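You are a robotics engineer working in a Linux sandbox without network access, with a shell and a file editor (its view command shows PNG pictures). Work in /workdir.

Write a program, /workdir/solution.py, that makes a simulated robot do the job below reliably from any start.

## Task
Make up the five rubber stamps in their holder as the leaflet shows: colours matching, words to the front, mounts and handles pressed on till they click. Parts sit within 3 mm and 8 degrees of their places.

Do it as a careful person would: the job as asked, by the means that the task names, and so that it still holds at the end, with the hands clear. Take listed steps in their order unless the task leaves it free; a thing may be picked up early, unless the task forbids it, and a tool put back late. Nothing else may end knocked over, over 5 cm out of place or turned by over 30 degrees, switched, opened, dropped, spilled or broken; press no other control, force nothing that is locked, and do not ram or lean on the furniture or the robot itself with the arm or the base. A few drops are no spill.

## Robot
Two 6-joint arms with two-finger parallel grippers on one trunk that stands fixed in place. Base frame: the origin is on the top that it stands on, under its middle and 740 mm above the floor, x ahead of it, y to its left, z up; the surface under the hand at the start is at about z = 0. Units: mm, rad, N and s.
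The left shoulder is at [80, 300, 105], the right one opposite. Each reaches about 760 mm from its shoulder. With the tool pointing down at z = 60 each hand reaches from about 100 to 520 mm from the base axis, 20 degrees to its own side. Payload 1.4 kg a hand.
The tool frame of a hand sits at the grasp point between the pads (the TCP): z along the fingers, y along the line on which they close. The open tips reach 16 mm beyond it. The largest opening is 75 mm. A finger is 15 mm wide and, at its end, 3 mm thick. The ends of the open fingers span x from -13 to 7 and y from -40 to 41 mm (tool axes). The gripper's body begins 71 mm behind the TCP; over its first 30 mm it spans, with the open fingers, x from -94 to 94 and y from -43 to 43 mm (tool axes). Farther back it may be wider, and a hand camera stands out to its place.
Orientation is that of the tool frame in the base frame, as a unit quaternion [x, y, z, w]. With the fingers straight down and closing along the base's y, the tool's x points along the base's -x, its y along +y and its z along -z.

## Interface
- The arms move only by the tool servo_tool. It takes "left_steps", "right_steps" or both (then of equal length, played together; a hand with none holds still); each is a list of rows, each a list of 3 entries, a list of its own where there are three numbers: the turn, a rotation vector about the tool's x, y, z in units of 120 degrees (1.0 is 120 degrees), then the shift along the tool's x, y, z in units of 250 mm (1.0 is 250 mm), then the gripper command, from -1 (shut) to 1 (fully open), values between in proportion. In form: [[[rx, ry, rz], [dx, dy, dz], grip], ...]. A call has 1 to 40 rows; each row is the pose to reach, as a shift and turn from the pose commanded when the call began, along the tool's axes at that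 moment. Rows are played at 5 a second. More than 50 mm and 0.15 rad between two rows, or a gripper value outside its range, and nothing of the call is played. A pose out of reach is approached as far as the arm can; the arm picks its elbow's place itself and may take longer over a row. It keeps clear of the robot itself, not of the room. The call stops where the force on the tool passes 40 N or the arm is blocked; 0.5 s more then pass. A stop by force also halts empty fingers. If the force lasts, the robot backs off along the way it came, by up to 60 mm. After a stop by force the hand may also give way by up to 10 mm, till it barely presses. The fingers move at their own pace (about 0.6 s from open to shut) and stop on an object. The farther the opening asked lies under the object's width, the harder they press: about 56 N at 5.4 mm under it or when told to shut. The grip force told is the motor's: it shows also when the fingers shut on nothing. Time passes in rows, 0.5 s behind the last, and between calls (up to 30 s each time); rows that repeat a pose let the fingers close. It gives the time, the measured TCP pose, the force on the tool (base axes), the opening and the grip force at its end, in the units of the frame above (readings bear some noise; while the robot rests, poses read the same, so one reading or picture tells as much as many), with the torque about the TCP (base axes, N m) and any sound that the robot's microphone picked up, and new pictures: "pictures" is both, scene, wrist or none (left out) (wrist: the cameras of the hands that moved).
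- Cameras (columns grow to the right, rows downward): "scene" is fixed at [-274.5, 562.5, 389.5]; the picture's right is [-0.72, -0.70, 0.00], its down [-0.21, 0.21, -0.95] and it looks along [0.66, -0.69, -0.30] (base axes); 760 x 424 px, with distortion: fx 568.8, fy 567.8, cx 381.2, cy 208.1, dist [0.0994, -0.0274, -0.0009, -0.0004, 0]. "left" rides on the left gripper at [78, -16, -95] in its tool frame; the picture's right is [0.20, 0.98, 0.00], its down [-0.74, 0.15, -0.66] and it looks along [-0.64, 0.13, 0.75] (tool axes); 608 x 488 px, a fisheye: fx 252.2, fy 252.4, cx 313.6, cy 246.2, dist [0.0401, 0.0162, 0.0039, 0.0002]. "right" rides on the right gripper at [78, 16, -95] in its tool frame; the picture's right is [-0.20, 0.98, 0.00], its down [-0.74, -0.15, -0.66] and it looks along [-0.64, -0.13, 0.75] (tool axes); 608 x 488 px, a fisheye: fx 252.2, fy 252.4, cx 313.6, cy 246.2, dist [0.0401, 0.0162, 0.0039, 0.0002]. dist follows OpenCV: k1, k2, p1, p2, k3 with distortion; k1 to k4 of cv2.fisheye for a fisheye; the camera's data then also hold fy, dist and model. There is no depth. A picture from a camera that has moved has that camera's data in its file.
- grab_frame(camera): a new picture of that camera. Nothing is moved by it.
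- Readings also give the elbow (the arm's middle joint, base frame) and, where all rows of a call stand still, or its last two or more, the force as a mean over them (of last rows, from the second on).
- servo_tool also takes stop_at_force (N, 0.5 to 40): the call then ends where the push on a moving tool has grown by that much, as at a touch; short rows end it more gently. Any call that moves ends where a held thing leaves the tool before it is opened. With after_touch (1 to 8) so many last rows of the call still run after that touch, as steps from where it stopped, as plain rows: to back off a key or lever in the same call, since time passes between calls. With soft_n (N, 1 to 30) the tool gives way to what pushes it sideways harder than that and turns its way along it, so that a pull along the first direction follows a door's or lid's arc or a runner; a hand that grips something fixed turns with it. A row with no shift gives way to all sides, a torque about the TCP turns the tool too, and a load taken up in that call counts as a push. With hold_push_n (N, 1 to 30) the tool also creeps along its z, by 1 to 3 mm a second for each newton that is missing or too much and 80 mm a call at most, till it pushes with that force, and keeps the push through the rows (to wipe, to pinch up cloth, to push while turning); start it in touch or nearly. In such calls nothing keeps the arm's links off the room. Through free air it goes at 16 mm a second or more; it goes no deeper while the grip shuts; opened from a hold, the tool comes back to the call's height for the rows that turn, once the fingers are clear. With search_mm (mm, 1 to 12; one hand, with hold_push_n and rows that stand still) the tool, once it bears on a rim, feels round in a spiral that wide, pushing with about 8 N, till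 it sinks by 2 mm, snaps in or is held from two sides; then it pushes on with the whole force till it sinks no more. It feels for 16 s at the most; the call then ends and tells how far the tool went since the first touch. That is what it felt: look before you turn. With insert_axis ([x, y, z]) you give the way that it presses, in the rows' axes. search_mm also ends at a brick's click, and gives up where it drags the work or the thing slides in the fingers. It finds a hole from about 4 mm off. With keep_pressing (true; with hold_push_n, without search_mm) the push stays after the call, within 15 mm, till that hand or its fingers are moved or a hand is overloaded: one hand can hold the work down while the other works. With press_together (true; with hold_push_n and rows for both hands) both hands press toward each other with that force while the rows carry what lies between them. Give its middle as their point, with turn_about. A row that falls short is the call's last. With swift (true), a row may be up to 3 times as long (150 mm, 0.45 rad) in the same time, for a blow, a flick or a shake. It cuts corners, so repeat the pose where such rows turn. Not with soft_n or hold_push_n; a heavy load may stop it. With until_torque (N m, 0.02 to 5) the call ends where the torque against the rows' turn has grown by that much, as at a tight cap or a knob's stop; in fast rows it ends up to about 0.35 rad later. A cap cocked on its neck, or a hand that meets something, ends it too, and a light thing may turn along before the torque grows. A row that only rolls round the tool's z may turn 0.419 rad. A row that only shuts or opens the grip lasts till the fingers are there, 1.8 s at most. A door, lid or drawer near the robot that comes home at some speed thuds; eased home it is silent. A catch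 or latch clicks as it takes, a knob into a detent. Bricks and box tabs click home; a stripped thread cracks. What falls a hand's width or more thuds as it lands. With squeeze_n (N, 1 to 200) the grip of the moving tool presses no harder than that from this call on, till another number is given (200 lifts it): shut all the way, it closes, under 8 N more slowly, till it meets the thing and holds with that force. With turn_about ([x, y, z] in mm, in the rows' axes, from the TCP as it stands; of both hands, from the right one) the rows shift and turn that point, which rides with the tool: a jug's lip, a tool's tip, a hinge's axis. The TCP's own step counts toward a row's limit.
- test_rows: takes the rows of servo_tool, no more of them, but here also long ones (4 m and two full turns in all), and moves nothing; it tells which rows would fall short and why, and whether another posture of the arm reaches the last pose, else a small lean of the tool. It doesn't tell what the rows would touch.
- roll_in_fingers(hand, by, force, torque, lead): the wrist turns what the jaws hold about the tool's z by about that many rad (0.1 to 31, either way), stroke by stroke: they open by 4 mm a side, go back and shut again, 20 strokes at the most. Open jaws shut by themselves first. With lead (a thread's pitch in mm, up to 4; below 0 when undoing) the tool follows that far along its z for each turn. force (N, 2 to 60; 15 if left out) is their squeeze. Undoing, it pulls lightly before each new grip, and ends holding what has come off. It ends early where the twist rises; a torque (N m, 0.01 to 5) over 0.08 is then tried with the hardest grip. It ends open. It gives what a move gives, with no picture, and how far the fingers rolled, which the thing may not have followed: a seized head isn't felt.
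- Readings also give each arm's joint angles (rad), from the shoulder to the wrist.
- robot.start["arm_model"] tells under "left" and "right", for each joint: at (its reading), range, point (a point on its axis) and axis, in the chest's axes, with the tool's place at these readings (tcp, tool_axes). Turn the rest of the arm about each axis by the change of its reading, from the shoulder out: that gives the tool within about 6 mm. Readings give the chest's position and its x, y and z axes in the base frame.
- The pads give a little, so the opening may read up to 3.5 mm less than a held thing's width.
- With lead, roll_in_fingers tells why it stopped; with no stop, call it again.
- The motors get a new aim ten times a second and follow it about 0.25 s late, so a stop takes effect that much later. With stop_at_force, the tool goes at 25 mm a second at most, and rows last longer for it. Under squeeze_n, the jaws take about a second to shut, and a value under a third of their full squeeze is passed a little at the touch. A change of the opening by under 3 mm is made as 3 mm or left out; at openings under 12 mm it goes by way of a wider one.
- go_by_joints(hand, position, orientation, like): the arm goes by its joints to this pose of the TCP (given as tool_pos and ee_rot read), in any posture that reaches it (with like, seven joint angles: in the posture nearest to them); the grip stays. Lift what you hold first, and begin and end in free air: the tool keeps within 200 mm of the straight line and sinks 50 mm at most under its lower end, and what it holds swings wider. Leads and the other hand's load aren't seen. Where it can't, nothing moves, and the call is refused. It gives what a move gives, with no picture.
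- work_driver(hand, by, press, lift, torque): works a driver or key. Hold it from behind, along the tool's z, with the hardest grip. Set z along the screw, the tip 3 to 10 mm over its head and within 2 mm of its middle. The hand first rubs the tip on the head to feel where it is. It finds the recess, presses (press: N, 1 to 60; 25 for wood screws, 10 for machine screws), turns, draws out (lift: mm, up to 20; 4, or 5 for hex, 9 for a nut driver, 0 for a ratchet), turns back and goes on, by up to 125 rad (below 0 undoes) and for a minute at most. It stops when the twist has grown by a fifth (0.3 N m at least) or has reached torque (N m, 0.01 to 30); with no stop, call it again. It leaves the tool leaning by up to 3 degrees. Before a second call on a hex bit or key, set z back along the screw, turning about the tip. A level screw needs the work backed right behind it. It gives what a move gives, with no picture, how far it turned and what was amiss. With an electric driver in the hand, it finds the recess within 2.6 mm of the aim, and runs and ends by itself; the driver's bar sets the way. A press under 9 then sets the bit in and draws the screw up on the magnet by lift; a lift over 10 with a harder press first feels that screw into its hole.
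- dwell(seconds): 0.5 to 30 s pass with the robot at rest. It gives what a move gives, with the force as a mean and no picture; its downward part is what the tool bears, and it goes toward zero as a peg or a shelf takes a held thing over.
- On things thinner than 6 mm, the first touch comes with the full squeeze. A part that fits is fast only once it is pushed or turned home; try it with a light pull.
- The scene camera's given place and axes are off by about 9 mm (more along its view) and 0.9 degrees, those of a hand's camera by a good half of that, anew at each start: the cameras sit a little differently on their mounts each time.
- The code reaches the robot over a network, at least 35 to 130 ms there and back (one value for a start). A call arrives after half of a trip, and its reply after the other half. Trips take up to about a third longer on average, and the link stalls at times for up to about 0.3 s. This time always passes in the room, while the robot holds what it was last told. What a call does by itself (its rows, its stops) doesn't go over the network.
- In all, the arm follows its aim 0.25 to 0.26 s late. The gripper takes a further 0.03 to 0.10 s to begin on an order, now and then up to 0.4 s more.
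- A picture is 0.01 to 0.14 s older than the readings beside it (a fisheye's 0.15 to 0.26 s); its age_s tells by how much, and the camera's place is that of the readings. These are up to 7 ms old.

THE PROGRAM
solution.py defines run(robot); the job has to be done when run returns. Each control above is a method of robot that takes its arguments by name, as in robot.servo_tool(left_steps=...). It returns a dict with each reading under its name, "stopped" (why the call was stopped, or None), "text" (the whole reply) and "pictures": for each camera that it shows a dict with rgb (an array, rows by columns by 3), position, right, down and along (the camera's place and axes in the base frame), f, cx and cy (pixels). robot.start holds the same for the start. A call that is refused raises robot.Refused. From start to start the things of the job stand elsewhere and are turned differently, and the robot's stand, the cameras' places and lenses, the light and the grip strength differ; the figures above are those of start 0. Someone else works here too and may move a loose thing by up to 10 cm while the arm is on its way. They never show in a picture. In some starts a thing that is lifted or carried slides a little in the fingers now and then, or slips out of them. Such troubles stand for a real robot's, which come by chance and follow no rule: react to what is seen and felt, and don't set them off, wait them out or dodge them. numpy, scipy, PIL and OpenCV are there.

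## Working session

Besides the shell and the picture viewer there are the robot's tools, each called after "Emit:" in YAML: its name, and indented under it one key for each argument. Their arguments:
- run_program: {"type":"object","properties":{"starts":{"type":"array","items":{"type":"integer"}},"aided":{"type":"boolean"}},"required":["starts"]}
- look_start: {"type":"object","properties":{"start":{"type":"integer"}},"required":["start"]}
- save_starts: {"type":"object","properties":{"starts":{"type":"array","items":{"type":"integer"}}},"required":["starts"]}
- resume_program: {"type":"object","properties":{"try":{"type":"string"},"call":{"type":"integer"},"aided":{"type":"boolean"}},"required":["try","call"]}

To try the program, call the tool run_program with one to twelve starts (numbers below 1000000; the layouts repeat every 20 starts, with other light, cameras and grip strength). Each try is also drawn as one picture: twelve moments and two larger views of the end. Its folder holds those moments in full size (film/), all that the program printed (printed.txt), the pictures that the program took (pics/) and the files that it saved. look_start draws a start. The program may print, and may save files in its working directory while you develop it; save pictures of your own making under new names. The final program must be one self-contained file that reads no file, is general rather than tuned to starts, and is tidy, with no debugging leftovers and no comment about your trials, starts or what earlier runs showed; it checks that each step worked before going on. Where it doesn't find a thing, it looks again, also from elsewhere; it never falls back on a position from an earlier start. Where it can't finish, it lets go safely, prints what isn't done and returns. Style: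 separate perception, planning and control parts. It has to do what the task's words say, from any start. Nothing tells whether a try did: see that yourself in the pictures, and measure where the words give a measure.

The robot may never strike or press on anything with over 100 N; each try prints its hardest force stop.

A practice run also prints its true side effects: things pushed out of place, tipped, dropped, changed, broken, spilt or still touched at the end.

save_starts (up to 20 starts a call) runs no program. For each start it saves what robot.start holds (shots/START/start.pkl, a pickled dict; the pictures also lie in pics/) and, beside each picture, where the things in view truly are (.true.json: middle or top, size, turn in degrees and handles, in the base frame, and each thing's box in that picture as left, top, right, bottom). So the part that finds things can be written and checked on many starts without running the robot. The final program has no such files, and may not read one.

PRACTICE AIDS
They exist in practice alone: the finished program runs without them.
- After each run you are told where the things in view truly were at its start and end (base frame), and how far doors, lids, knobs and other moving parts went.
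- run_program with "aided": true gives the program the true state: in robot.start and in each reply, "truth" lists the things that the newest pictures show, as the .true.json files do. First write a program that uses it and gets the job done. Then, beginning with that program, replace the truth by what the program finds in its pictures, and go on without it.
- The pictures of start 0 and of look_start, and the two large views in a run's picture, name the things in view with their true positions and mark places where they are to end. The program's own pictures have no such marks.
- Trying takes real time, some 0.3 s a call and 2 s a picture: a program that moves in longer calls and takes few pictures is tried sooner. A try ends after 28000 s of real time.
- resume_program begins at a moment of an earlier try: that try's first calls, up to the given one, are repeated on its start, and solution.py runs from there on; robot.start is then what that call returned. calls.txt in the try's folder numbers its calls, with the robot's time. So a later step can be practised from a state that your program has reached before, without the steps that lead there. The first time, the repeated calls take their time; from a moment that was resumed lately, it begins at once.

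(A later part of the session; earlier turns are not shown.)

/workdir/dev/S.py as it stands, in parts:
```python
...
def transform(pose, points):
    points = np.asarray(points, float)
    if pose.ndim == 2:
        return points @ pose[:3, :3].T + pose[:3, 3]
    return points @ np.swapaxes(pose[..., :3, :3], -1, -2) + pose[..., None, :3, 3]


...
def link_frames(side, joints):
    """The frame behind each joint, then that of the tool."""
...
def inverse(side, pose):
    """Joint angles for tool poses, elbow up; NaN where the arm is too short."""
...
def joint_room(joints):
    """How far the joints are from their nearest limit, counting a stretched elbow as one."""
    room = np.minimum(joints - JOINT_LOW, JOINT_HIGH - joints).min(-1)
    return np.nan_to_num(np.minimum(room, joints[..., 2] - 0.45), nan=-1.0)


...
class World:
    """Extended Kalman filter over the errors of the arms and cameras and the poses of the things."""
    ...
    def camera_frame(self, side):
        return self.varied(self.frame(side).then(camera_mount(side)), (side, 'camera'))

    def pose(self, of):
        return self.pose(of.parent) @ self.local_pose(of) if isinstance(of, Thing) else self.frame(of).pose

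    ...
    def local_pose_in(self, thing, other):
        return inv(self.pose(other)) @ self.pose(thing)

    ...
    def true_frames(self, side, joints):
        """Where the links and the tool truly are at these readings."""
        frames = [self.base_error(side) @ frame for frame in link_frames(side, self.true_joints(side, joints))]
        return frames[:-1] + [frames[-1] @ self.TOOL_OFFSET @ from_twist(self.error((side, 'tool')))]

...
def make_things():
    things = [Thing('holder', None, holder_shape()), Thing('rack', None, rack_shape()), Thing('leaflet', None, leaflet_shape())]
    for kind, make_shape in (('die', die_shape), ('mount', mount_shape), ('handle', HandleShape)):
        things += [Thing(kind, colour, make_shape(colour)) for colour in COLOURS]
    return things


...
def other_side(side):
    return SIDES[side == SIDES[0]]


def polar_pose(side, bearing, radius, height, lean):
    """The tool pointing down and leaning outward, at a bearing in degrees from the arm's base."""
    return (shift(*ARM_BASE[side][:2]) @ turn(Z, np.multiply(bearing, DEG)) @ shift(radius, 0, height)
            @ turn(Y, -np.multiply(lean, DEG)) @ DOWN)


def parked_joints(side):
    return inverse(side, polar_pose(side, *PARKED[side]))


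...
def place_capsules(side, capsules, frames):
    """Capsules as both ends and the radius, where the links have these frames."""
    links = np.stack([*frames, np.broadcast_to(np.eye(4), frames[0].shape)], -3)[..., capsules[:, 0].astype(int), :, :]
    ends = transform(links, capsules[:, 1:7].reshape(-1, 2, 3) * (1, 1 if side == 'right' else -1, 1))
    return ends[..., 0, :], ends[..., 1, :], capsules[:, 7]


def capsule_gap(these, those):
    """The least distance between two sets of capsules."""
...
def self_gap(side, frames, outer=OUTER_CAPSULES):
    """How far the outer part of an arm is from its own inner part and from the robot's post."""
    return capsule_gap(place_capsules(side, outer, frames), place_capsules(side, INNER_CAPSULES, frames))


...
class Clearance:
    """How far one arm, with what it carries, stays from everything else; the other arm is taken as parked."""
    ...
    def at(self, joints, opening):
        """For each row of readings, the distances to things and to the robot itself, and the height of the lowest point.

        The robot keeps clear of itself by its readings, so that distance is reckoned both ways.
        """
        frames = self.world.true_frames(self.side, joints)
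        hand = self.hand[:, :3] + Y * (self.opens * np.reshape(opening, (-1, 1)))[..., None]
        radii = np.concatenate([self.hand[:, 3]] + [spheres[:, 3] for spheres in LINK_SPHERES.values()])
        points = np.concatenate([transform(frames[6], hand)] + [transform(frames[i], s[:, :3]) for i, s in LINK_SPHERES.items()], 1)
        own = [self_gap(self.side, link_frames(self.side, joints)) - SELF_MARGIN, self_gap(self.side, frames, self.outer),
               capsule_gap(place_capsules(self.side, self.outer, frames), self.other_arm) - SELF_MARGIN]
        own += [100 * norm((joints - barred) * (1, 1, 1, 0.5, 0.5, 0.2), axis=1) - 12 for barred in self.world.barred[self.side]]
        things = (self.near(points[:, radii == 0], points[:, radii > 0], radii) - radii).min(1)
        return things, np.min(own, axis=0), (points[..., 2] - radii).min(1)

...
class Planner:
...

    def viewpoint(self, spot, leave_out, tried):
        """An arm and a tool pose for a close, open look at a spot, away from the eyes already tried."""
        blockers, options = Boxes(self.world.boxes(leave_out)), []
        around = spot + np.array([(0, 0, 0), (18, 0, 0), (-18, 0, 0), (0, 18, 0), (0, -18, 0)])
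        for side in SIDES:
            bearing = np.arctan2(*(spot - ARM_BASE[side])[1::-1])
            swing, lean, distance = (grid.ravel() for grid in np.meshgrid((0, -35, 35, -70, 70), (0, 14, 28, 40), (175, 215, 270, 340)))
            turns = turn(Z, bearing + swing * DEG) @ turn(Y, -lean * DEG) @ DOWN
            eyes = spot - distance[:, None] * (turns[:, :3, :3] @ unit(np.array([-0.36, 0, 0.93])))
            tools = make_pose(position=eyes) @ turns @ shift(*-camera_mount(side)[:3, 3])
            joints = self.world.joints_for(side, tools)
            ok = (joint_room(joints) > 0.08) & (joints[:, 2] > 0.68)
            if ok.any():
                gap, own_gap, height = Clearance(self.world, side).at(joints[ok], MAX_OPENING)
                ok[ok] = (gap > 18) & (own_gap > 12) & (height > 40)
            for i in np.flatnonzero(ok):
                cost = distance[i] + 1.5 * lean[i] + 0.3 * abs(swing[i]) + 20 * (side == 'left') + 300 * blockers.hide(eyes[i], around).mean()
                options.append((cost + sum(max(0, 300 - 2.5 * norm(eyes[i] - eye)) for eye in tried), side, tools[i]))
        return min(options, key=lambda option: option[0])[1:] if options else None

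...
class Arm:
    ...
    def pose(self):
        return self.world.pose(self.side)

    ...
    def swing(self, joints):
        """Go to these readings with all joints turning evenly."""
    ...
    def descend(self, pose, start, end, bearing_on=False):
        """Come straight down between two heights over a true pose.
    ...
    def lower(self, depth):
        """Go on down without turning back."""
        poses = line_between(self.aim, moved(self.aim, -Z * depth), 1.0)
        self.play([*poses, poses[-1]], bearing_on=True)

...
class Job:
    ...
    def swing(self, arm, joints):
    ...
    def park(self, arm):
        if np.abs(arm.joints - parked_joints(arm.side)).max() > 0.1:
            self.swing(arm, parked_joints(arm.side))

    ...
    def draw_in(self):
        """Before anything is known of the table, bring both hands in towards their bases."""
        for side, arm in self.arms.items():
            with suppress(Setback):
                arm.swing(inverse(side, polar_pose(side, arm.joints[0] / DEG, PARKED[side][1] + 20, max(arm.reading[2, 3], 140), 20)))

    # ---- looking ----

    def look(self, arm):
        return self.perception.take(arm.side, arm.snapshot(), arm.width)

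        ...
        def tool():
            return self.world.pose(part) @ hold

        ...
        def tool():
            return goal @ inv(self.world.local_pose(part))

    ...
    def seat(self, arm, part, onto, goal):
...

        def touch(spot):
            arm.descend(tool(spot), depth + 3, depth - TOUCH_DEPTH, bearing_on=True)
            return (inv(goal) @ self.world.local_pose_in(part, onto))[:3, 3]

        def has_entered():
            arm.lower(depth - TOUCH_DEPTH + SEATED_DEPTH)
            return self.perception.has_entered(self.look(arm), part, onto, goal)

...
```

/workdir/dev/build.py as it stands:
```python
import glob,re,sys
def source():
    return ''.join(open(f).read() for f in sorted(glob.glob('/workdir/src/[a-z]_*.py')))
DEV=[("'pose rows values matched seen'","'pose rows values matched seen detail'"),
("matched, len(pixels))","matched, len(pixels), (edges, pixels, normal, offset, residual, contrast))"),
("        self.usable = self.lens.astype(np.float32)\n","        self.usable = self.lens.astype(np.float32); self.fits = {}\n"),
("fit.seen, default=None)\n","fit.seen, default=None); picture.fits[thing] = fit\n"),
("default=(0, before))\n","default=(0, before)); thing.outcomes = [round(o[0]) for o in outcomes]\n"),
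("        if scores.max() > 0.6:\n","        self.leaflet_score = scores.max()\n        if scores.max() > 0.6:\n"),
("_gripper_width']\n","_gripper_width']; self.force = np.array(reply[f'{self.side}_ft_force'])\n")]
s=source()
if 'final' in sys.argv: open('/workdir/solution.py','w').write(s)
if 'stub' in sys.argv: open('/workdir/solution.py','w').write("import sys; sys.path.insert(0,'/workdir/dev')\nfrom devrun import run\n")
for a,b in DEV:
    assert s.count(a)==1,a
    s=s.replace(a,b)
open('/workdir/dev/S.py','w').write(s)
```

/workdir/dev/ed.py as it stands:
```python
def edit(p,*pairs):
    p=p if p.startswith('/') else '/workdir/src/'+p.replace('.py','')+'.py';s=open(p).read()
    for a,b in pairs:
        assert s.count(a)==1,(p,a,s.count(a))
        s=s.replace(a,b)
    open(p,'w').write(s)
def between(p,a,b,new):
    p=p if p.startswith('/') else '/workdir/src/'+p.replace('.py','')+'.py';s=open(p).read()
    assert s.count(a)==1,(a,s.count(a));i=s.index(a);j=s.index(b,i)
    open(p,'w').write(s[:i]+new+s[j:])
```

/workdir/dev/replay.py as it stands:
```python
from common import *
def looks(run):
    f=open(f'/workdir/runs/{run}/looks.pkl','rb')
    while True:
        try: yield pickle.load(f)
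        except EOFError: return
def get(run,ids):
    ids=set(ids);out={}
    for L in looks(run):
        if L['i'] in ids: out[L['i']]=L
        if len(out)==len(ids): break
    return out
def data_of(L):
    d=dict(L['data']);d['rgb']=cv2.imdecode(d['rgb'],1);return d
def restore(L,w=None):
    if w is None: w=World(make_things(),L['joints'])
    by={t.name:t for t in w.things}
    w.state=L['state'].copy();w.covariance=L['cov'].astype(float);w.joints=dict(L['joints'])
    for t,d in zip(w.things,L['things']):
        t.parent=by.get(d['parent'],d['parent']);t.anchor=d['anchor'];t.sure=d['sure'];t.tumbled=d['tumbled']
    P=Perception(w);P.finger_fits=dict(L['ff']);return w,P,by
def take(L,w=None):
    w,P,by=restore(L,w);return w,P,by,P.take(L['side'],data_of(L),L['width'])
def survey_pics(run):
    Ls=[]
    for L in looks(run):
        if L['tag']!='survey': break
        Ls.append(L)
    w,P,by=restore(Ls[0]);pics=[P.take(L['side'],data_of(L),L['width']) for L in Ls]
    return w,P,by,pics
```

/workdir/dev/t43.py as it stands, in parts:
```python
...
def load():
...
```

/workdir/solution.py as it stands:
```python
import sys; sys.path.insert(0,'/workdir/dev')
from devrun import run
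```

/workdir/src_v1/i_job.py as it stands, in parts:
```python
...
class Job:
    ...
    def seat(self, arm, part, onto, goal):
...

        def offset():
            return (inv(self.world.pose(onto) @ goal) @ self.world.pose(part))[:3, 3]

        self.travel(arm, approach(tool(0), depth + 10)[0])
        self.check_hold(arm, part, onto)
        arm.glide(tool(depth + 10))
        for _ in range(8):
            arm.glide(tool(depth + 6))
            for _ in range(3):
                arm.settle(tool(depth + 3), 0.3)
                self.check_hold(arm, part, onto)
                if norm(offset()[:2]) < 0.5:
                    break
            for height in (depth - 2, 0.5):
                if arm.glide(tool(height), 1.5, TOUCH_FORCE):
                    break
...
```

```bash
cd /workdir/dev; grep -h "leant\|meet the robot" ../runs/02[3-7]_*/log.txt | cut -c1-330 | head -30; grep -l "leant" ../runs/02[0-9]_*/log.txt; cat > t75.py <<'E'
from replay import *
for i,L in get('027_start86',range(98,108)).items():
    w,P,by=restore(L);print(i,L['call'],L['side'],L['joints']['left'].round(2),w.pose('left')[:3,3].round(),L['joints']['right'].round(2),w.pose('right')[:3,3].round())
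E
OMP_NUM_THREADS=1 python t75.py; sed -n 615,627p ../runs/027_start86/calls.txt
```

```text
   call 739 servo_tool None ["left hand out of reach, approached as far as the arm can: row 3 (row 3: the arm would meet the robot's body; s"]
   call 1205 servo_tool None ["left hand out of reach, approached as far as the arm can: row 3 (row 3: the arm would meet the robot's body; s"]
   call 1020 servo_tool None ["left hand out of reach, approached as far as the arm can: row 1 (row 1: the arm would meet the robot's body; s"]
   call 1080 servo_tool None ["left hand out of reach, approached as far as the arm can: row 3 (row 3: the arm would meet the robot's body; s"]
   call 1081 servo_tool None ["left hand out of reach, approached as far as the arm can: row 1 (row 1: the arm would meet the robot's body; s"]
   call 1333 servo_tool None ["left hand out of reach, approached as far as the arm can: row 1 (row 1: the arm would meet the robot's body; s"]
   call 1389 servo_tool None ["left hand out of reach, approached as far as the arm can: row 3 (row 3: the arm would meet the robot's body; s"]
   call 1390 servo_tool None ["left hand out of reach, approached as far as the arm can: row 1 (row 1: the arm would meet the robot's body; s"]
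   call 1612 servo_tool None ["left hand out of reach, approached as far as the arm can: row 1 (row 1: the arm would meet the robot's body; s"]
   call 620 servo_tool None ['the left forearm leant on something, up to 9 N']
   call 623 servo_tool None ["left hand out of reach, approached as far as the arm can: row 1 (row 1: the arm would meet the robot's body; s", 'the left forearm leant on something, up to 6 N']
   call 624 servo_tool None ['the left forearm leant on something, up to 5 N']
   call 715 servo_tool None ["left hand out of reach, approached as far as the arm can: row 1 (row 1: the arm would meet the robot's body; s"]
   call 853 servo_tool None ["right hand out of reach, approached as far as the arm can: row 5 (row 5: the arm would meet the robot's body; "]
   call 908 servo_tool None ['the right forearm leant on something, up to 5 N']
   call 1079 servo_tool None ["left hand out of reach, approached as far as the arm can: row 3 (row 3: the arm would meet the robot's body; s"]
   call 1080 servo_tool None ["left hand out of reach, approached as far as the arm can: row 1 (row 1: the arm would meet the robot's body; s"]
   call 303 servo_tool None ["left hand out of reach, approached as far as the arm can: row 1 (row 1: the arm would meet the robot's body; s"]
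../runs/027_start86/log.txt
../runs/027_start87/log.txt
98 606 right [ 0.09 -0.5   1.91  1.36  1.58  0.01] [230. 318. 199.] [ 0.56  0.05  1.81  1.11  1.11 -1.35] [ 313. -112.  112.]
99 611 left [-0.2  -0.27  1.77  1.26  1.57 -0.01] [292. 253. 199.] [-0.48 -0.33  1.81  1.27  1.57  0.  ] [ 261. -397.  191.]
100 614 left [-0.79 -0.28  1.79  1.23  1.57  0.02] [230. 124. 194.] [-0.48 -0.33  1.81  1.27  1.57  0.  ] [ 261. -397.  191.]
101 618 left [-1.4  -0.28  1.79  1.24  1.58  0.01] [100.  54. 194.] [-0.48 -0.33  1.81  1.27  1.57  0.  ] [ 261. -397.  191.]
102 622 left [-2.03 -0.28  1.79  1.26  1.57 -0.  ] [-47.  75. 192.] [-0.48 -0.33  1.81  1.27  1.57  0.  ] [ 261. -397.  191.]
103 628 left [-0.88 -0.2   1.93  1.32  1.57  0.  ] [189. 141. 140.] [-0.48 -0.33  1.81  1.27  1.57  0.  ] [ 261. -397.  191.]
104 631 left [-1.3  -0.34  1.64  1.2   1.59  0.01] [125.  38. 260.] [-0.48 -0.33  1.81  1.27  1.57  0.  ] [ 261. -397.  191.]
105 634 left [-0.1  -0.37  1.66  1.17  1.58 -0.  ] [316. 271. 265.] [-0.48 -0.33  1.81  1.27  1.57  0.  ] [ 261. -397.  191.]
106 639 right [ 0.09 -0.52  1.91  1.36  1.58  0.01] [228. 316. 199.] [-1.34 -0.1   1.66  1.21  1.57 -0.01] [ 142. -565.  188.]
107 643 right [ 0.09 -0.52  1.91  1.36  1.58  0.01] [228. 316. 199.] [-0.79 -0.08  1.62  1.22  1.57 -0.  ] [ 274. -496.  192.]
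615 1021.6 s servo_tool
616 1022.7 s dwell
617 1023.9 s dwell
618 1024.1 s grab_frame
619 1025.6 s servo_tool
620 1027.0 s servo_tool
621 1028.2 s dwell
622 1028.3 s grab_frame
623 1029.2 s servo_tool
624 1030.6 s servo_tool
625 1033.2 s servo_tool
626 1034.3 s dwell
627 1035.4 s dwell
```

```bash
cd /workdir; ls runs/027_start86/film; tail -3 runs/027_start86/printed.txt; sed -n '/call 853/,/call 908/p' runs/027_start87/log.txt | cut -c1-170 | tail -16; python - <<'E'
import pickle,json,glob
print(json.load(open(glob.glob('/workdir/shots/6/pics/*scene.json')[0])))
E
```

```text
00_0s.png
01_48s.png
02_129s.png
03_204s.png
04_318s.png
05_493s.png
06_754s.png
07_930s.png
08_1153s.png
09_1431s.png
10_1761s.png
11_2108s.png
blue handle: no hand can take it
Not done: blue handle
real 1452 calls 1189 looks 205
  look 140 r grip hy:48/59 H:64/88 db:18/23 dr:21/22 mb:75/83 mr:49/58 hb:28/32
  !! SETBACK yellow handle the arm does not get there
== yellow handle call 857 t 1417 real 1052
  look 141 r pick H:88/126 hy:44/54 R:32/41 dr:17/17 dg:14/16 mr:36/41 mg:54/71 hr:30/34
  grip right [203. -28.  21.] lean 0 w 26.6 hold [-7.2  0.  47.2] room 0.58
  down 3.2>2.8 1.5>1.4 -0.1>-0.1
  look 142 r grip hy:46/54 H:68/105 R:16/23 dr:22/22 dg:12/16 mr:47/67 mg:47/66 hr:16/20
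  gripped 25.3 inhand [-0.5 -0.1 -0.7 -0.1  0.2 -0. ]
  look 143 r check_hold<check_hold hy:30/35 H:36/50 R:20/26 mb:17/21 mr:20/26
    before  after  inhand [-0.8 -0.2 -0.  -0.3  0.5 -0. ] w 25.3
  let_go None [210.5 -98.8   6.7] clicks 0
== yellow handle call 888 t 1470 real 1076
  look 144 r pick H:52/75 hy:45/59 R:28/29 dr:18/18 mb:40/57 mr:11/17 hb:26/27
  grip right [165. -79.  22.] lean 37 w 26.6 hold [-7.5  0.  51.5] room 0.52
  down 4.3>4.3 2.2>2.2 1.7>1.7 0.9>0.9
   call 908 servo_tool None ['the right forearm leant on something, up to 5 N']
{'position': [-190.0, 549.6, 541.8], 'right': [-0.7618, -0.6478, 0.0], 'down': [-0.2836, 0.3335, -0.8991], 'along': [0.5825, -0.6849, -0.4377], 'f': 568.8, 'cx': 381.2, 'cy': 208.1, 'fy': 567.8, 'dist': [0.0994, -0.0274, -0.0009, -0.0004, 0], 'model': 'radial', 'age_s': 0.104}
```

View /workdir/runs/027_start86/film.png

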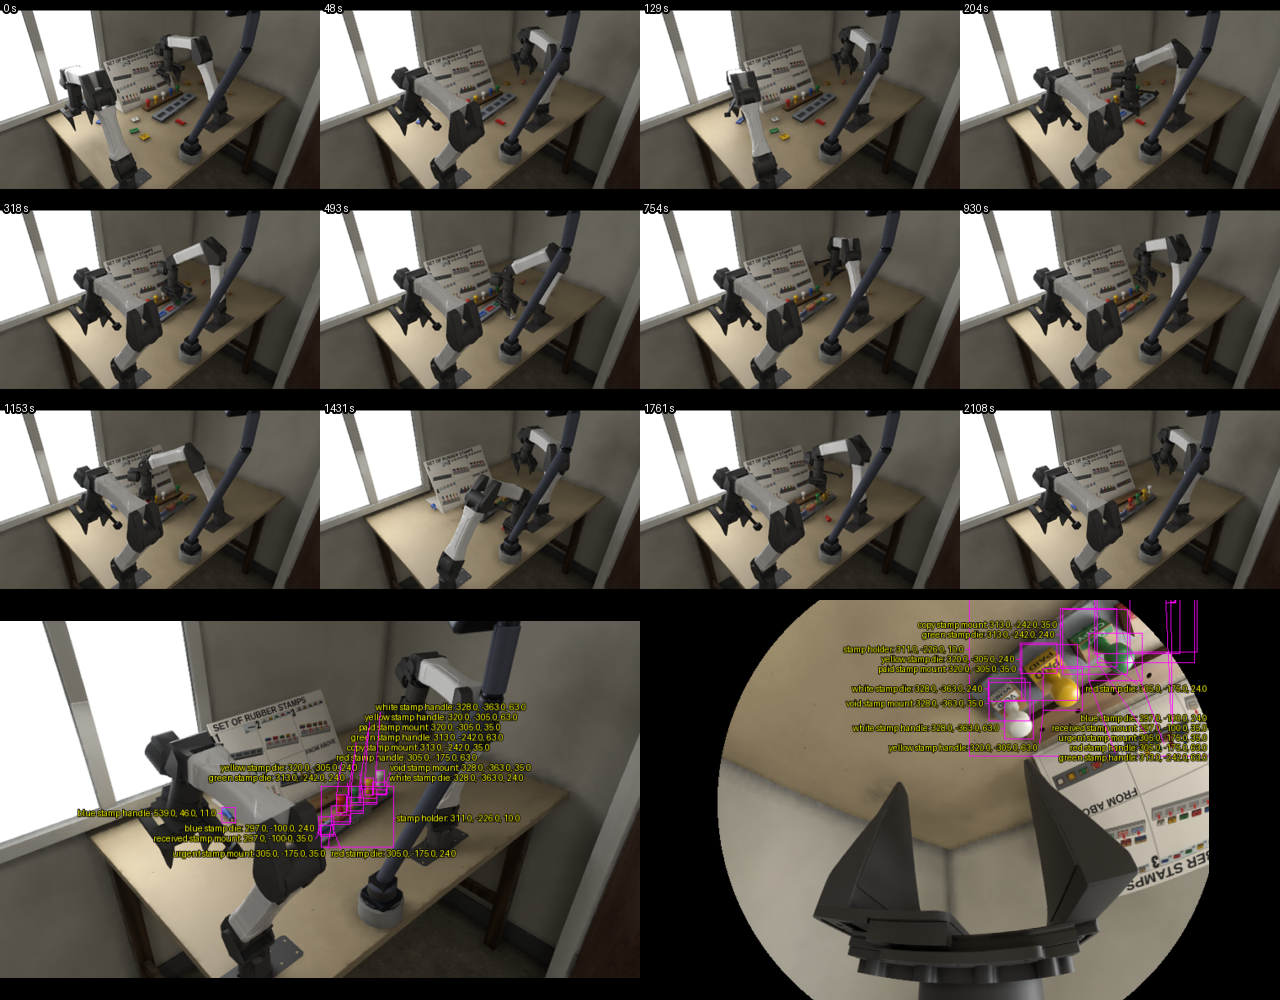

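```bash
cd /workdir/dev; cat > t76.py <<'E'
from replay import *
def gaps(w,side,q):
    out=[]
    for fr in (link_frames(side,q),w.true_frames(side,q)):
        O=place_capsules(side,OUTER_CAPSULES,fr);I=place_capsules(side,INNER_CAPSULES,fr)
        g=np.array([[capsule_gap(tuple(x[i:i+1] for x in O),tuple(x[j:j+1] for x in I)) for j in range(len(I[2]))] for i in range(len(O[2]))])
        out.append(('%.1f'%g.min(),np.unravel_index(g.argmin(),g.shape)))
    return [(a,tuple(map(int,b))) for a,b in out]
L=get('027_start86',[102])[102];w,P,by=restore(L);print(gaps(w,'left',L['joints']['left']))
for i,L in get('027_start87',[144,145,146]).items():
    w,P,by=restore(L);q=L['joints']['right'];print(i,L['call'],q.round(2),gaps(w,'right',q),Clearance(w,'right',[by['yellow handle']]).at(q[None],40))
w=World(make_things(),{s:parked_joints(s) for s in SIDES})
for ch in SURVEY_CHANGES:
    for side in SIDES:
        q=np.array([inverse(side,polar_pose(side,b+ch[0],r+ch[1],h+ch[2],l)) for b,r,h,l in SURVEY[side]])
        print(ch,side,Clearance(w,side).at(q,75)[1].round(),joint_room(q).round(2).min())
E
OMP_NUM_THREADS=1 python t76.py; sed -n '/call 908/,+3p' ../runs/027_start87/log.txt | cut -c1-200;  cat /tmp/tplan_new.txt | cut -c1-250 | tail -12
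```

```text
[('9.5', (1, 2)), ('-2.4', (5, 2))]
144 894 [ 1.62  0.33  1.98  1.22  2.06 -0.91] [('11.4', (5, 0)), ('5.8', (5, 0))] (array([948.]), array([4.42]), array([40.81]))
145 898 [ 1.6   0.29  2.12  1.07  2.09 -1.01] [('17.4', (5, 0)), ('12.5', (5, 0))] (array([146.78]), array([10.44]), array([20.36]))
146 914 [-0.61 -0.47  2.26  1.12  0.84 -1.21] [('61.7', (0, 6)), ('61.7', (0, 6))] (array([154.4]), array([54.71]), array([106.9]))
(0, 0, 0) left [56. 56. 56. 56. 56. 31. 31. 55. 55.] 0.13
(0, 0, 0) right [55. 55. 55. 55. 55. 31. 31. 54.] 0.13
(-16, 70, 0) left [ 55.  55.  55.  -0.  55. -18.  56.  54.  54.] -0.06
(-16, 70, 0) right [53. 53. 53. 53. 53. 56. 56. 52.] 0.22
(11, 110, -20) left [ 55.  55.  55.  24. -27. -18.  55.  54.  54.] 0.31
(11, 110, -20) right [53. 53. 53. 53. 53. 55. 55. 52.] 0.31
(-26, -20, 30) left [55. 55. 55. 55. 55. 41. 41. 53. 53.] -0.23
(-26, -20, 30) right [54. 54. 54. 54. 54. 41. 41. 52.] -0.02
(-6, 150, 0) left [ 52.  52.  52. -23.  52. -26.  53.  50.  50.] 0.12
(-6, 150, 0) right [47. 47. 47. 47. 47. 53. 53. 46.] 0.23
   call 908 servo_tool None ['the right forearm leant on something, up to 5 N']
  look 145 r grip hy:39/55 H:49/75 R:20/20 mb:48/55 hb:15/17
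  gripped 25.1 inhand [ 0.8  0.7 -0.6  0.5  0.2  0.2]
  look 146 r check_hold<check_hold hy:34/42 H:120/138 R:90/105 L:50/59 db:19/21 dr:17/17 dg:9/15 dy:19/21 mb:24/26 mr:46/50 mg:55/76 my:58/89 mw:69/78 hb:41/42 hr:42/48 hg:43/56
0 20s 41 db:R1 dr:L4 dg:L7R0 dy:L9(20/20)R0 mb:R1 mr:R2 hr:L16(44/37)
1 25s 41 db:R22(30/30)R0 dg:R1 dw:L7R0 mb:R5(22/22) mr:R12(37/37)R0 mw:R3 hr:R1 hg:R1
2 25s 45 db:R1 dr:R1 dy:L7R0 dw:R2 mb:R8(22/22)R0 mr:R9(22/22) my:R2 mw:R2
3 17s 37 db:L3 dr:L2 dg:L7R0 dy:R1 dw:R1
4 20s 48 db:L8R0 dg:R2 dy:L7R0 dw:R1 mb:R2 mr:R2 hb:R1
5 19s 42 db:L4 dr:L4 dg:L8R0 dy:L7R0 hr:R2 hy:R1
6 17s 28 db:L7(22/22) dg:R1 dw:R1 mb:? mw:? hb:? hr:R7(22/22) hg:R9(30/30) hy:R7(22/22) hw:?
7 22s 46 dr:R2 dg:L8R0 dy:R5(22/22) dw:L7R0 hr:R1 hg:R20R18(37/44)
8 21s 44 dr:L7(22/22) dy:R1 dw:L7R0 mb:R4
9 16s 43 dg:R5(22/22) dy:L7R0 mb:R2 mr:R2
10 22s 46 db:L2 dr:L7R0 dg:L7(22/22) dy:L10(22/22)R0 dw:R1 hb:R1 hr:R2 hy:R1 hw:R1
11 23s 42 dg:L7R0 dy:L7R0 dw:R5 mr:R2 mg:R6(20/20) hr:R1
```

```bash
cd /workdir; grep -n "^def \|^class \|    def " src/e_vision.py src/f_perception.py; sed -n '/^def find_edges/,/^def [a-z]*_XXX/p' src/e_vision.py | head -5; sed -n 1,114p src/f_perception.py
```

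```text
src/e_vision.py:14:class Picture:
src/e_vision.py:17:    def __init__(self, data):
src/e_vision.py:28:    def project(self, points):
src/e_vision.py:35:    def ray(self, pixels):
src/e_vision.py:41:    def mask_fingers(self, mount, opening):
src/e_vision.py:57:    def relate_to_table(self, camera, boxes):
src/e_vision.py:76:    def claim(self, shape, pose):
src/e_vision.py:87:    def softened(self, width):
src/e_vision.py:91:def sample(image, pixels, interpolation=cv2.INTER_LINEAR):
src/e_vision.py:101:def evidence_table():
src/e_vision.py:114:def evidence(colours, materials):
src/e_vision.py:120:def colour_areas(picture, patches, poses, mask):
src/e_vision.py:129:def colour_score(picture, patches, poses, mask):
src/e_vision.py:135:def likeness(colours, thing):
src/e_vision.py:144:def visible_edges(picture, shape, pose, blockers):
src/e_vision.py:160:def find_steps(picture, pixels, span, normal, plain, reach):
src/e_vision.py:179:def whiten(system, weight, line, bias):
src/e_vision.py:187:def fit_edges(picture, shape, pose, prior, blockers, reaches=(5, 3, 2, 2)):
src/e_vision.py:214:def search_pose(picture, shape, pose, covariance, blockers, mask, samples=250):
src/e_vision.py:240:def word_side(picture, thing, pose):
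src/e_vision.py:253:def leaflet_score(picture, poses, per_bar):
src/f_perception.py:21:def make_things():
src/f_perception.py:28:class Perception:
src/f_perception.py:31:    def __init__(self, world):
src/f_perception.py:36:    def take(self, side, data, opening):
src/f_perception.py:47:    def camera(self, picture):
src/f_perception.py:51:    def predictor(self, picture, of):
src/f_perception.py:55:    def blockers(self, picture, thing):
src/f_perception.py:59:    def fit_fingers(self, picture, shape):
src/f_perception.py:70:    def follow(self, picture, thing, share=MATCH_SHARE):
src/f_perception.py:91:    def follow_all(self, picture, first=(), leave_out=()):
src/f_perception.py:105:    def follow_loosely(self, picture, thing, freedom):
src/f_perception.py:115:    def follow_held(self, picture, part, creep):
src/f_perception.py:128:    def centre_in_hand(self, part, hold):
src/f_perception.py:139:    def lettering(self, picture, thing):
src/f_perception.py:146:    def is_holder_there(self, picture, part):
src/f_perception.py:152:    def is_gone(self, picture, thing):
src/f_perception.py:156:    def has_entered(self, picture, part, onto, goal):
src/f_perception.py:164:    def is_seated(self, picture, part, seat):
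src/f_perception.py:173:    def confirm(self, thing, pictures):
src/f_perception.py:197:    def bears_out(self, picture, thing):
src/f_perception.py:204:    def doubt(self, thing):
src/f_perception.py:213:    def colours_agree(self, picture, thing, pose=None, repainted=None):
src/f_perception.py:225:    def spills_over(self, picture, thing, pose=None):
src/f_perception.py:234:    def keep_best(self, attempts, pictures, thing):
src/f_perception.py:252:    def claim_known(self, picture, except_for=()):
src/f_perception.py:259:    def likely_spots(self, picture, thing, around, radius):
src/f_perception.py:289:    def sight(self, picture, thing, around, radius, resting):
src/f_perception.py:312:    def examine(self, picture, thing, pose):
src/f_perception.py:329:    def adopt(self, thing, sighting, resting):
src/f_perception.py:342:    def find(self, thing, pictures, around=WORK_CENTRE, radius=650, any_way_up=False):
src/f_perception.py:357:    def likely_centres(self, part, pictures, around):
src/f_perception.py:374:    def likely_tumbles(self, part, pictures, centres):
src/f_perception.py:381:        def rate(poses):
src/f_perception.py:385:        def best_unlike(poses, count, apart):
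src/f_perception.py:402:    def find_fallen(self, part, pictures, around):
src/f_perception.py:410:        def attempt(pose):
src/f_perception.py:416:    def is_ruled_out(self, thing, pose):
src/f_perception.py:422:    def find_leaflet(self, pictures):
src/f_perception.py:438:    def rows_of_knobs(self, pictures):
src/f_perception.py:457:    def stand_in_rack(self, handle, hole):
src/f_perception.py:460:    def fill_rack(self, pose, pictures):
src/f_perception.py:474:    def find_rack(self, pictures):
src/f_perception.py:482:    def survey(self, pictures):
src/f_perception.py:502:    def find_clearest_first(self, parts, pictures):
src/f_perception.py:511:    def find_alike(self, parts, pictures):
src/f_perception.py:520:def sits_in(part, pose, seat, height=2.5):
src/f_perception.py:527:def settled(thing, pose, resting):
# ======================================================================================
# Perception: finding and following the things
# ======================================================================================

Sighting = namedtuple('Sighting', 'picture pose score')
NO_BOXES = Boxes([])
# The share of a thing's edges that has to be found; in deep shadow fewer of them show.
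MATCH_SHARE, DIM_SHARE = 0.6, 0.45
# Nothing is looked for far behind the robot or on the foot of its post.
TABLE_REAR, POST_RADIUS = -220.0, 58.0
# How a thing may have moved on the table, and between the fingers.
NUDGE = spread((0.4, 0.4, 0), (0, 0, 0.15))
SHOVE = spread((5, 5, 0), (0, 0, 2))
GRIP_PLAY = spread((0.4, 1.5, 0.4), (1.5, 0.5, 2.0))
CREEP = spread(0.07, 0.15)
SLIDE = spread((3.5, 0.7, 3.5), (1.5, 7, 1.5))
POCKET_SHIFT = spread((0.6, 0.6, 0), (0, 0, 0.6))
TUMBLE = spread(3.5, 7)


def make_things():
    things = [Thing('holder', None, holder_shape()), Thing('rack', None, rack_shape()), Thing('leaflet', None, leaflet_shape())]
    for kind, make_shape in (('die', die_shape), ('mount', mount_shape), ('handle', HandleShape)):
        things += [Thing(kind, colour, make_shape(colour)) for colour in COLOURS]
    return things


class Perception:
    """Brings the world up to date with the pictures."""

    def __init__(self, world):
        self.world = world
        self.holder, self.rack, self.leaflet, *self.parts = world.things
        self.finger_fits = dict.fromkeys(SIDES, 0)

    def take(self, side, data, opening):
        """Make a picture ready; the first ones of a camera also show how it sits on its hand."""
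        picture = Picture(data)
        picture.side, picture.joints = side, inverse(side, picture.read_pose @ inv(camera_mount(side)))
        self.world.set_joints(side, picture.joints)
        if self.finger_fits[side] < 10 and opening > 70:
            self.finger_fits[side] += self.fit_fingers(picture, finger_shape(opening))
        picture.mask_fingers(self.world.mount(side), opening)
        picture.relate_to_table(self.camera(picture), Boxes(self.world.boxes()))
        return picture

    def camera(self, picture):
        self.world.set_joints(picture.side, picture.joints)
        return self.world.camera_frame(picture.side).pose

    def predictor(self, picture, of):
        self.world.set_joints(picture.side, picture.joints)
        return lambda: self.world.frame(of).seen_from(self.world.camera_frame(picture.side))

    def blockers(self, picture, thing):
        to_camera = inv(self.camera(picture))
        return Boxes([(to_camera @ pose, half) for pose, half in self.world.boxes([thing])])

    def fit_fingers(self, picture, shape):
        predict = self.predictor(picture, picture.side)
        frame = predict()
        pose, covariance = frame.pose, self.world.uncertainty(frame)
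        if not self.finger_fits[picture.side]:
            pose = search_pose(picture, shape, pose, 1.5 * covariance, NO_BOXES, picture.usable, 2000)
        fit = fit_edges(picture, shape, pose, (frame.pose, covariance), NO_BOXES)
        return bool(fit and fit.matched > 0.75 * fit.seen and self.world.correct(predict, fit.pose, fit.rows, fit.values, 30))

    # ---- things whose place is known ----

    def follow(self, picture, thing, share=MATCH_SHARE):
        """Refine a known thing. Above zero if it is there, below if it is not, zero if that can't be told."""
        predict = self.predictor(picture, thing)
        frame, blockers = predict(), self.blockers(picture, thing)
        covariance = self.world.uncertainty(frame)
        if len(visible_edges(picture, thing.shape, frame.pose, blockers)[1]) < max(12, len(thing.shape.edges) // 12):
            return 0.0
        blur = np.sqrt(np.trace(covariance[:3, :3]) + 400 * np.trace(covariance[3:, 3:])) * picture.focal[0] / norm(frame.pose[:3, 3])
        starts = [frame.pose]
        if blur > 2.5:
            starts.append(search_pose(picture, thing.shape, frame.pose, 1.5 * covariance, blockers, picture.usable,
                                      int(np.clip(60 * blur, 200, 1200))))
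        fits = [fit_edges(picture, thing.shape, start, (frame.pose, covariance), blockers, (3, 2, 2)) for start in starts]
        fit = max(filter(None, fits), key=lambda fit: fit.matched - MATCH_SHARE * fit.seen, default=None)
        if not fit:
            return 0.0
        support = fit.matched - share * fit.seen
        if support > 0 and self.world.correct(predict, fit.pose, fit.rows, fit.values, 30):
            return support
        return min(support, -1.0)

    def follow_all(self, picture, first=(), leave_out=()):
        """Follow everything near the camera; the big things come first, as they fix the arm best."""
        eye = self.camera(picture)[:3, 3]
        near = [thing for thing in self.world.things if thing.known and thing not in (*first, *leave_out)
                and norm(self.world.pose(thing)[:3, 3] - eye) < (350 if thing in self.parts else 650)]
        seen = {}
        for thing in [*first, *near]:
            seen[thing] = self.follow(picture, thing)
            if seen[thing] < 0 and thing in first:
                seen[thing] = self.follow_loosely(picture, thing, SHOVE * (thing.parent is None))
            if seen[thing] < 0 and thing in first and thing.sure:
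                seen[thing] = self.follow(picture, thing, DIM_SHARE)
        return seen

    def follow_loosely(self, picture, thing, freedom):
        """Follow a thing that may have moved by so much along its parent's axes, with less trust in the arm."""
        before = self.world.save()
        self.world.unsettle(thing, freedom)
        self.world.loosen((picture.side, 'play'), 9 * World.ARM_ERRORS['play'])
        support = self.follow(picture, thing)
        if support <= 0:
            self.world.restore(before)
        return support
```

```bash
cd /workdir; sed -n 1,12p src/e_vision.py; sed -n 144,212p src/e_vision.py; sed -n '/^class HandleShape/,/^def [a-z_]*(/p' src/b_shapes.py
```

```text
# ======================================================================================
# Perception: fitting a shape to a picture
# ======================================================================================

COLOUR_AXES = np.array([(1, -1, 0), (0, -1, 1), (1 / 3, 1 / 3, 1 / 3)], np.float32).T
COLOUR_LOW, COLOUR_STEP = np.array([-1.1, -1.4, -1.6]), np.array([0.016, 0.02, 0.15])
COLOUR_CELLS = np.array([145, 120, 18])
SWELLING = 0.4
WORK_CENTRE = np.array([320.0, -150, 0])

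Fit = namedtuple('Fit', 'pose rows values matched seen')

def visible_edges(picture, shape, pose, blockers):
    """The edges in sight, with their pixels, half spans, outward normals and plain widths."""
    edges = shape.outline(inv(pose)[:3, 3])
    points = transform(pose, edges.point)
    pixels = picture.project(points)
    span = picture.project(transform(pose, edges.point + edges.along)) - pixels
    normal = unit(span[:, ::-1] * (1, -1))
    inward = picture.project(transform(pose, edges.point + edges.inward)) - pixels
    plain = (inward * normal).sum(1)
    normal *= -np.sign(plain)[:, None]
    around = pixels[:, None] + np.stack([span, -span, 2 * normal, -2 * normal], 1)
    keep = (np.abs(plain) > 1.0) & (norm(span, axis=1) > 0.4) & (sample(picture.usable, around) > 0.9).all(1)
    keep &= ~blockers.hide(np.zeros(3), points) & ~blockers.hide(np.zeros(3), transform(pose, edges.point + edges.inward))
    return select(edges, keep), pixels[keep], span[keep], normal[keep], np.abs(plain[keep])


def find_steps(picture, pixels, span, normal, plain, reach):
    """How far out along its normal each edge's colour ends, and with what contrast."""
    along = pixels[:, None] + span[:, None] * np.linspace(-0.8, 0.8, 5)[:, None]
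    offsets = np.arange(-reach - 2, reach + 2.1, 0.5)
    profile = sample(picture.rgb, along[:, :, None] + normal[:, None, None] * offsets[:, None], cv2.INTER_CUBIC).mean(1)
    depth = np.minimum(plain[:, None], reach + 1.5) * (1.0, 0.8)
    inner = sample(picture.rgb, along[:, :, None] - normal[:, None, None] * depth[:, None, :, None])
    inner = np.median(inner.reshape(len(pixels), -1, 3), axis=1)
    change = norm(profile - inner[:, None], axis=2) / (norm(profile, axis=2).mean(1, keepdims=True) + 15)
    slope = change[:, 2:] - change[:, :-2]
    first = np.clip(1 - change[:, :-6] / (change[:, 6:] + 1e-6), 0, 1)
    rank = np.sqrt(np.maximum(slope[:, 2:-2], 0)) * first * np.exp(-0.5 * (offsets[3:-3] / reach) ** 2)
    rank *= (slope[:, 2:-2] >= slope[:, 1:-3]) & (slope[:, 2:-2] >= slope[:, 3:-1])
    index, best = np.arange(len(pixels)), rank.argmax(1) + 2
    left, peak, right = (slope[index, best + k] for k in (-1, 0, 1))
    fraction = np.clip(0.5 * (left - right) / np.minimum(left - 2 * peak + right, -1e-6), -0.5, 0.5)
    return offsets[best + 1] + 0.5 * fraction, np.where(rank.max(1) > 0, peak, 0)


def whiten(system, weight, line, bias):
    """Scale equations to unit noise, where all those of one line also share an error of the size `bias`."""
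    member = (line == np.unique(line)[:, None]) * weight
    total = member.sum(1, keepdims=True) + 1e-9
    shared = (1 - 1 / np.sqrt(1 + member @ bias[:, None] ** 2)) * (member @ system) / total
    return (system - shared[np.unique(line, return_inverse=True)[1]]) * np.sqrt(weight)[:, None]


def fit_edges(picture, shape, pose, prior, blockers, reaches=(5, 3, 2, 2)):
    """Refine the pose of a shape in the camera's frame; `prior` is a pose with its covariance.

    Blur and glare make a thing look swollen or shrunk all round; that is fitted too, and then left aside.
    """
    nudges = from_twist(np.eye(6) * 1e-4)
    stiffness = inv(prior[1] + spread(0.01, 0.01))
    for reach in reaches:
        edges, pixels, span, normal, plain = visible_edges(picture, shape, pose, blockers)
        if len(pixels) < 6:
            return None
        offset, contrast = find_steps(picture, pixels, span, normal, plain, reach)
        jacobian = ((picture.project(transform(pose @ nudges, edges.point)) - pixels) * normal).sum(-1).T / 1e-4
        precision = (contrast > 0.012) / (0.4 ** 2 + (0.02 / (contrast + 1e-6)) ** 2)
        pull, residual = to_twist(inv(pose) @ prior[0]), offset
        for scale in (reach / 2, reach / 3, reach / 3, reach / 3):
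            weight = precision / (1 + (residual / scale) ** 2) ** 2
            system = whiten(np.c_[np.ones(len(offset)), jacobian, offset], weight, edges.line, 0.25 + 0.6 / plain)
            square = np.linalg.qr(np.r_[np.eye(1, 8) / SWELLING, system], mode='r')
            rows, values = square[1:7, 1:7], square[1:7, 7]
            step = np.linalg.solve(rows.T @ rows + stiffness, rows.T @ values + stiffness @ pull)
            residual = offset - jacobian @ step - (square[0, 7] - square[0, 1:7] @ step) / square[0, 0]
        pose = pose @ from_twist(step)
    matched = int(((np.abs(residual) < 1.0) & (contrast > 0.02)).sum())
    return Fit(pose, rows, values - rows @ step, matched, len(pixels))

class HandleShape(Shape):
    """The turned handle, from the tip of its peg along z."""

    def __init__(self, colour):
        super().__init__(3.5)
        self.add_box((24, 24, 24), (0, 0, 46))
        self.add_box((14, 14, 24), (0, 0, 22))
        self.add_box((6, 6, 10), (0, 0, 5))
        rings = []
        for k, ((z0, r0), (z1, r1)) in enumerate(zip(HANDLE_PROFILE, HANDLE_PROFILE[1:])):
            length = np.hypot(z1 - z0, r1 - r0)
            count = max(1, round(length / self.spacing))
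            rings += [(z0 + (z1 - z0) * s, r0 + (r1 - r0) * s, (r0 - r1) / length, (z1 - z0) / length, length / count, k)
                      for s in (np.arange(count) + 0.5) / count]
        self.rings = np.array(rings)
        for z, radius, normal_z, normal_r, width, _ in rings:
            for angle in np.arange(0, 360, 36) * DEG + z:
                out = np.array([np.cos(angle), np.sin(angle), 0])
                self.patches.append(np.r_[out * radius + Z * z, (out * normal_r + Z * normal_z) * width * radius * 36 * DEG,
                                          MATERIALS.index(colour if z >= HANDLE_PEG - 0.1 else 'wood')])
        self.finish()

    @staticmethod
    def in_sight(eye, points):
        way = points[:, None] + unit(eye - points)[:, None] * np.arange(1.5, 50, 2.5)[:, None]
        radius = np.interp(way[..., 2], *HANDLE_PROFILE.T, left=0, right=0)
        return (norm(way[..., :2], axis=-1) > radius - 0.15).all(1)

    def outline(self, eye):
        """The silhouette: it runs along the flanks and round the corners of the profile."""
        distance, bearing = norm(eye[:2]) + 1e-6, np.arctan2(eye[1], eye[0])
        found = []
        for z, radius, normal_z, normal_r, width, line in self.rings:
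            cosine = (radius + normal_z / (normal_r + 1e-9) * (z - eye[2])) / distance
            for angle in bearing + np.arccos(cosine) * np.array([-1, 1]) if abs(cosine) < 1 else ():
                out = np.array([np.cos(angle), np.sin(angle), 0])
                found.append(np.r_[out * radius + Z * z, (Z * normal_r - out * normal_z) * width / 2,
                                   -(out * normal_r + Z * normal_z) * 3, line])
        steps = np.diff(HANDLE_PROFILE, axis=0)
        slopes = np.arctan2(-steps[:, 1], steps[:, 0])
        for k, ((z, radius), below, above) in enumerate(zip(HANDLE_PROFILE, np.r_[-np.pi / 2, slopes], slopes)):
            angles = bearing + np.linspace(0, 2 * np.pi, int(radius) * 2 + 2, endpoint=False)
            out = np.c_[np.cos(angles), np.sin(angles), 0 * angles]
            points = out * radius + Z * z
            sight = unit(eye - points)
            facing = [(sight * (out * np.cos(s) + Z * np.sin(s))).sum(1) > 0 for s in (below, above)]
            along = np.cross(Z, out)
            inward = unit(np.cross(along, sight))
            inward *= -np.sign(inward @ Z * np.sin((below + above) / 2)
                               + (inward * out).sum(1) * np.cos((below + above) / 2))[:, None]
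            found += list(np.c_[points, along * 1.2, inward * 3, 0 * angles + k][(facing[0] != facing[1]) & (above > below)])
        found = np.reshape(found, (-1, 10))
        found = found[self.in_sight(eye, found[:, :3]) & ((found[:, 2] > HANDLE_PEG - 0.1) | (abs(unit(eye)[2]) < 0.6))]
        return Edges(found[:, :3], found[:, 3:6], found[:, 6:9], found[:, 9])

    def surface(self, eye):
        patches = super().surface(eye)
        return select(patches, self.in_sight(eye, patches.point))


def select(record, keep):
```

```bash
cd /workdir/dev; cat > /tmp/e2.py <<'E'
import sys;sys.path.insert(0,'/workdir/dev')
from ed import *
edit('i_job',
("""        def touch(spot):
            arm.descend(tool(spot), depth + 3, depth - TOUCH_DEPTH, bearing_on=True)
            return (inv(goal) @ self.world.local_pose_in(part, onto))[:3, 3]

        def has_entered():
            arm.lower(depth - TOUCH_DEPTH + SEATED_DEPTH)
""","""        def offset():
            return (inv(goal) @ self.world.local_pose_in(part, onto))[:3, 3]

        def touch(spot):
            # A part that meets the rim too high is farther along the line of sight than it was seen.
            eye = transform(inv(self.world.pose(onto) @ goal), self.world.camera_frame(arm.side).pose[:3, 3])
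            lead = eye * (1, 1, 0) / norm(eye) * 1.5 * np.clip(rim - depth, 0, 3)
            arm.descend(tool(spot + lead[:2]), depth + 3, depth - TOUCH_DEPTH, bearing_on=True)
            return offset() - lead

        def has_entered():
            arm.lower(depth - TOUCH_DEPTH + SEATED_DEPTH)
            if offset()[2] > 4:
                arm.lower(5)
"""),
("""                with suppress(Setback):
                    self.park(self.arms[other_side(side)])
                    self.swing(arm, inverse(side, polar_pose(side, bearing + offset, radius + outward, height + up, lean)))
                    pictures.append(self.look(arm))
""","""                joints = inverse(side, polar_pose(side, bearing + offset, radius + outward, height + up, lean))
                if self.planner.is_roomy(side, joints[None])[0]:
                    with suppress(Setback):
                        self.park(self.arms[other_side(side)])
                        self.swing(arm, joints)
                        pictures.append(self.look(arm))
"""))
edit('g_planning',
("""            ok = (joint_room(joints) > 0.08) & (joints[:, 2] > 0.68)
            if ok.any():
                gap, own_gap, height = Clearance(self.world, side).at(joints[ok], MAX_OPENING)
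                ok[ok] = (gap > 18) & (own_gap > 12) & (height > 40)
            for i in np.flatnonzero(ok):
""","""            for i in np.flatnonzero(self.is_roomy(side, joints)):
"""),
("""    def viewpoint(self, spot, leave_out, tried):
""","""    def is_roomy(self, side, joints):
        \"\"\"For each row of readings, whether an open hand stands well clear of everything there.\"\"\"
        ok = (joint_room(joints) > 0.08) & (joints[:, 2] > 0.68)
        if ok.any():
            gap, own_gap, height = Clearance(self.world, side).at(joints[ok], MAX_OPENING)
            ok[ok] = (gap > 18) & (own_gap > 12) & (height > 40)
        return ok

    def viewpoint(self, spot, leave_out, tried):
"""),
("""        own = [self_gap(self.side, link_frames(self.side, joints)) - SELF_MARGIN, self_gap(self.side, frames, self.outer),
""","""        own = [self_gap(self.side, link_frames(self.side, joints)) - SELF_MARGIN, self_gap(self.side, frames, self.outer) - 4,
"""))
E
cat /tmp/tplan_new.txt | cut -c1-250 | tail -8; pgrep -f tplan
```

```text
6 17s 28 db:L7(22/22) dg:R1 dw:R1 mb:? mw:? hb:? hr:R7(22/22) hg:R9(30/30) hy:R7(22/22) hw:?
7 22s 46 dr:R2 dg:L8R0 dy:R5(22/22) dw:L7R0 hr:R1 hg:R20R18(37/44)
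8 21s 44 dr:L7(22/22) dy:R1 dw:L7R0 mb:R4
9 16s 43 dg:R5(22/22) dy:L7R0 mb:R2 mr:R2
10 22s 46 db:L2 dr:L7R0 dg:L7(22/22) dy:L10(22/22)R0 dw:R1 hb:R1 hr:R2 hy:R1 hw:R1
11 23s 42 dg:L7R0 dy:L7R0 dw:R5 mr:R2 mg:R6(20/20) hr:R1
12 19s 41 db:L2 dg:R1 dw:R3 mb:R5 mr:R12(30/30)R0 mw:R2 hb:R1 hr:R1 hg:R1 hy:R1 hw:R1
13 31s 55 dr:L16(30/30)R0 dy:L11(30/30) dw:L7R0 mr:R5(22/22) my:R1
30816
```

```bash
cd /workdir/dev; pkill -f tplan; python /tmp/e2.py; python build.py; echo '{}' > inject.json; OMP_NUM_THREADS=1 timeout 560 python tplan.py $(seq 0 19) 2>&1 | cut -c1-200
```

```text
0 20s 41 db:R1 dr:L4 dg:L7R0 dy:L9(20/20)R0 mb:R1 mr:R2 hr:L16(44/37)
1 24s 41 db:R22(30/30)R0 dg:R1 dw:L7R0 mb:R5(22/22) mr:R12(37/37)R0 mw:R3 hr:R1 hg:R1
2 23s 45 db:R1 dr:R1 dy:L7R0 dw:R2 mb:R8(22/22)R0 mr:R9(22/22) my:R2 mw:R2
3 15s 37 db:L3 dr:L2 dg:L7R0 dy:R1 dw:R1
4 19s 48 db:L8R0 dg:R2 dy:L7R0 dw:R1 mb:R2 mr:R2 hb:R1
5 19s 42 db:L4 dr:L4 dg:L8R0 dy:L7R0 hr:R2 hy:R1
6 17s 28 db:L7(22/22) dg:R1 dw:R1 mb:? mw:? hb:? hr:R7(22/22) hg:R9(30/30) hy:R7(22/22) hw:?
7 22s 46 dr:R2 dg:L8R0 dy:R5(22/22) dw:L7R0 hr:R1 hg:R20R18(37/44)
8 21s 44 dr:L7(22/22) dy:R1 dw:L7R0 mb:R4
9 18s 43 dg:R5(22/22) dy:L7R0 mb:R2 mr:R2
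10 23s 46 db:L2 dr:L7R0 dg:L7(22/22) dy:L10(22/22)R0 dw:R1 hb:R1 hr:R2 hy:R1 hw:R1
11 25s 42 dg:L7R0 dy:L7R0 dw:R5 mr:R2 mg:R6(20/20) hr:R1
12 21s 41 db:L2 dg:R1 dw:R3 mb:R5 mr:R12(30/30)R0 mw:R2 hb:R1 hr:R1 hg:R1 hy:R1 hw:R1
13 33s 55 dr:L16(30/30)R0 dy:L11(30/30) dw:L7R0 mr:R5(22/22) my:R1
14 21s 48 db:L2 dr:L7(22/22) dg:R1 dy:L7R0 mb:R2 mr:R2 hb:R1 hr:L17(44/37)
15 26s 48 db:L3 dr:R1 dg:R1 dy:R5R0 dw:L17(30/30)R0 mb:R12(30/30)R0 mr:R15(44/44)R0 my:R8(22/22)R0 mw:R2 hg:R1 hw:R1
16 20s 45 dg:L7R0 dw:? mb:R6(20/20) mr:R29(44/44)R0 my:R3 mw:? hg:R1 hw:R2
17 24s 55 db:R2 dg:L9(22/22)R0 dy:L7R0 dw:R2 mr:R8(22/22)R0 hr:R22(22/22)R15(44/37)
18 17s 38 db:? dy:R1 dw:R4 mb:? mr:R5(22/22) my:R5R0 hb:R5(22/22) hw:R1
19 37s 48 db:R4 dy:L5 mb:R9(30/30) mr:R7(20/20) hg:R27(22/22)R15(44/37)
```

```bash
cd /workdir; python dev/build.py stub; cat solution.py
```

```text
import sys; sys.path.insert(0,'/workdir/dev')
from devrun import run
```

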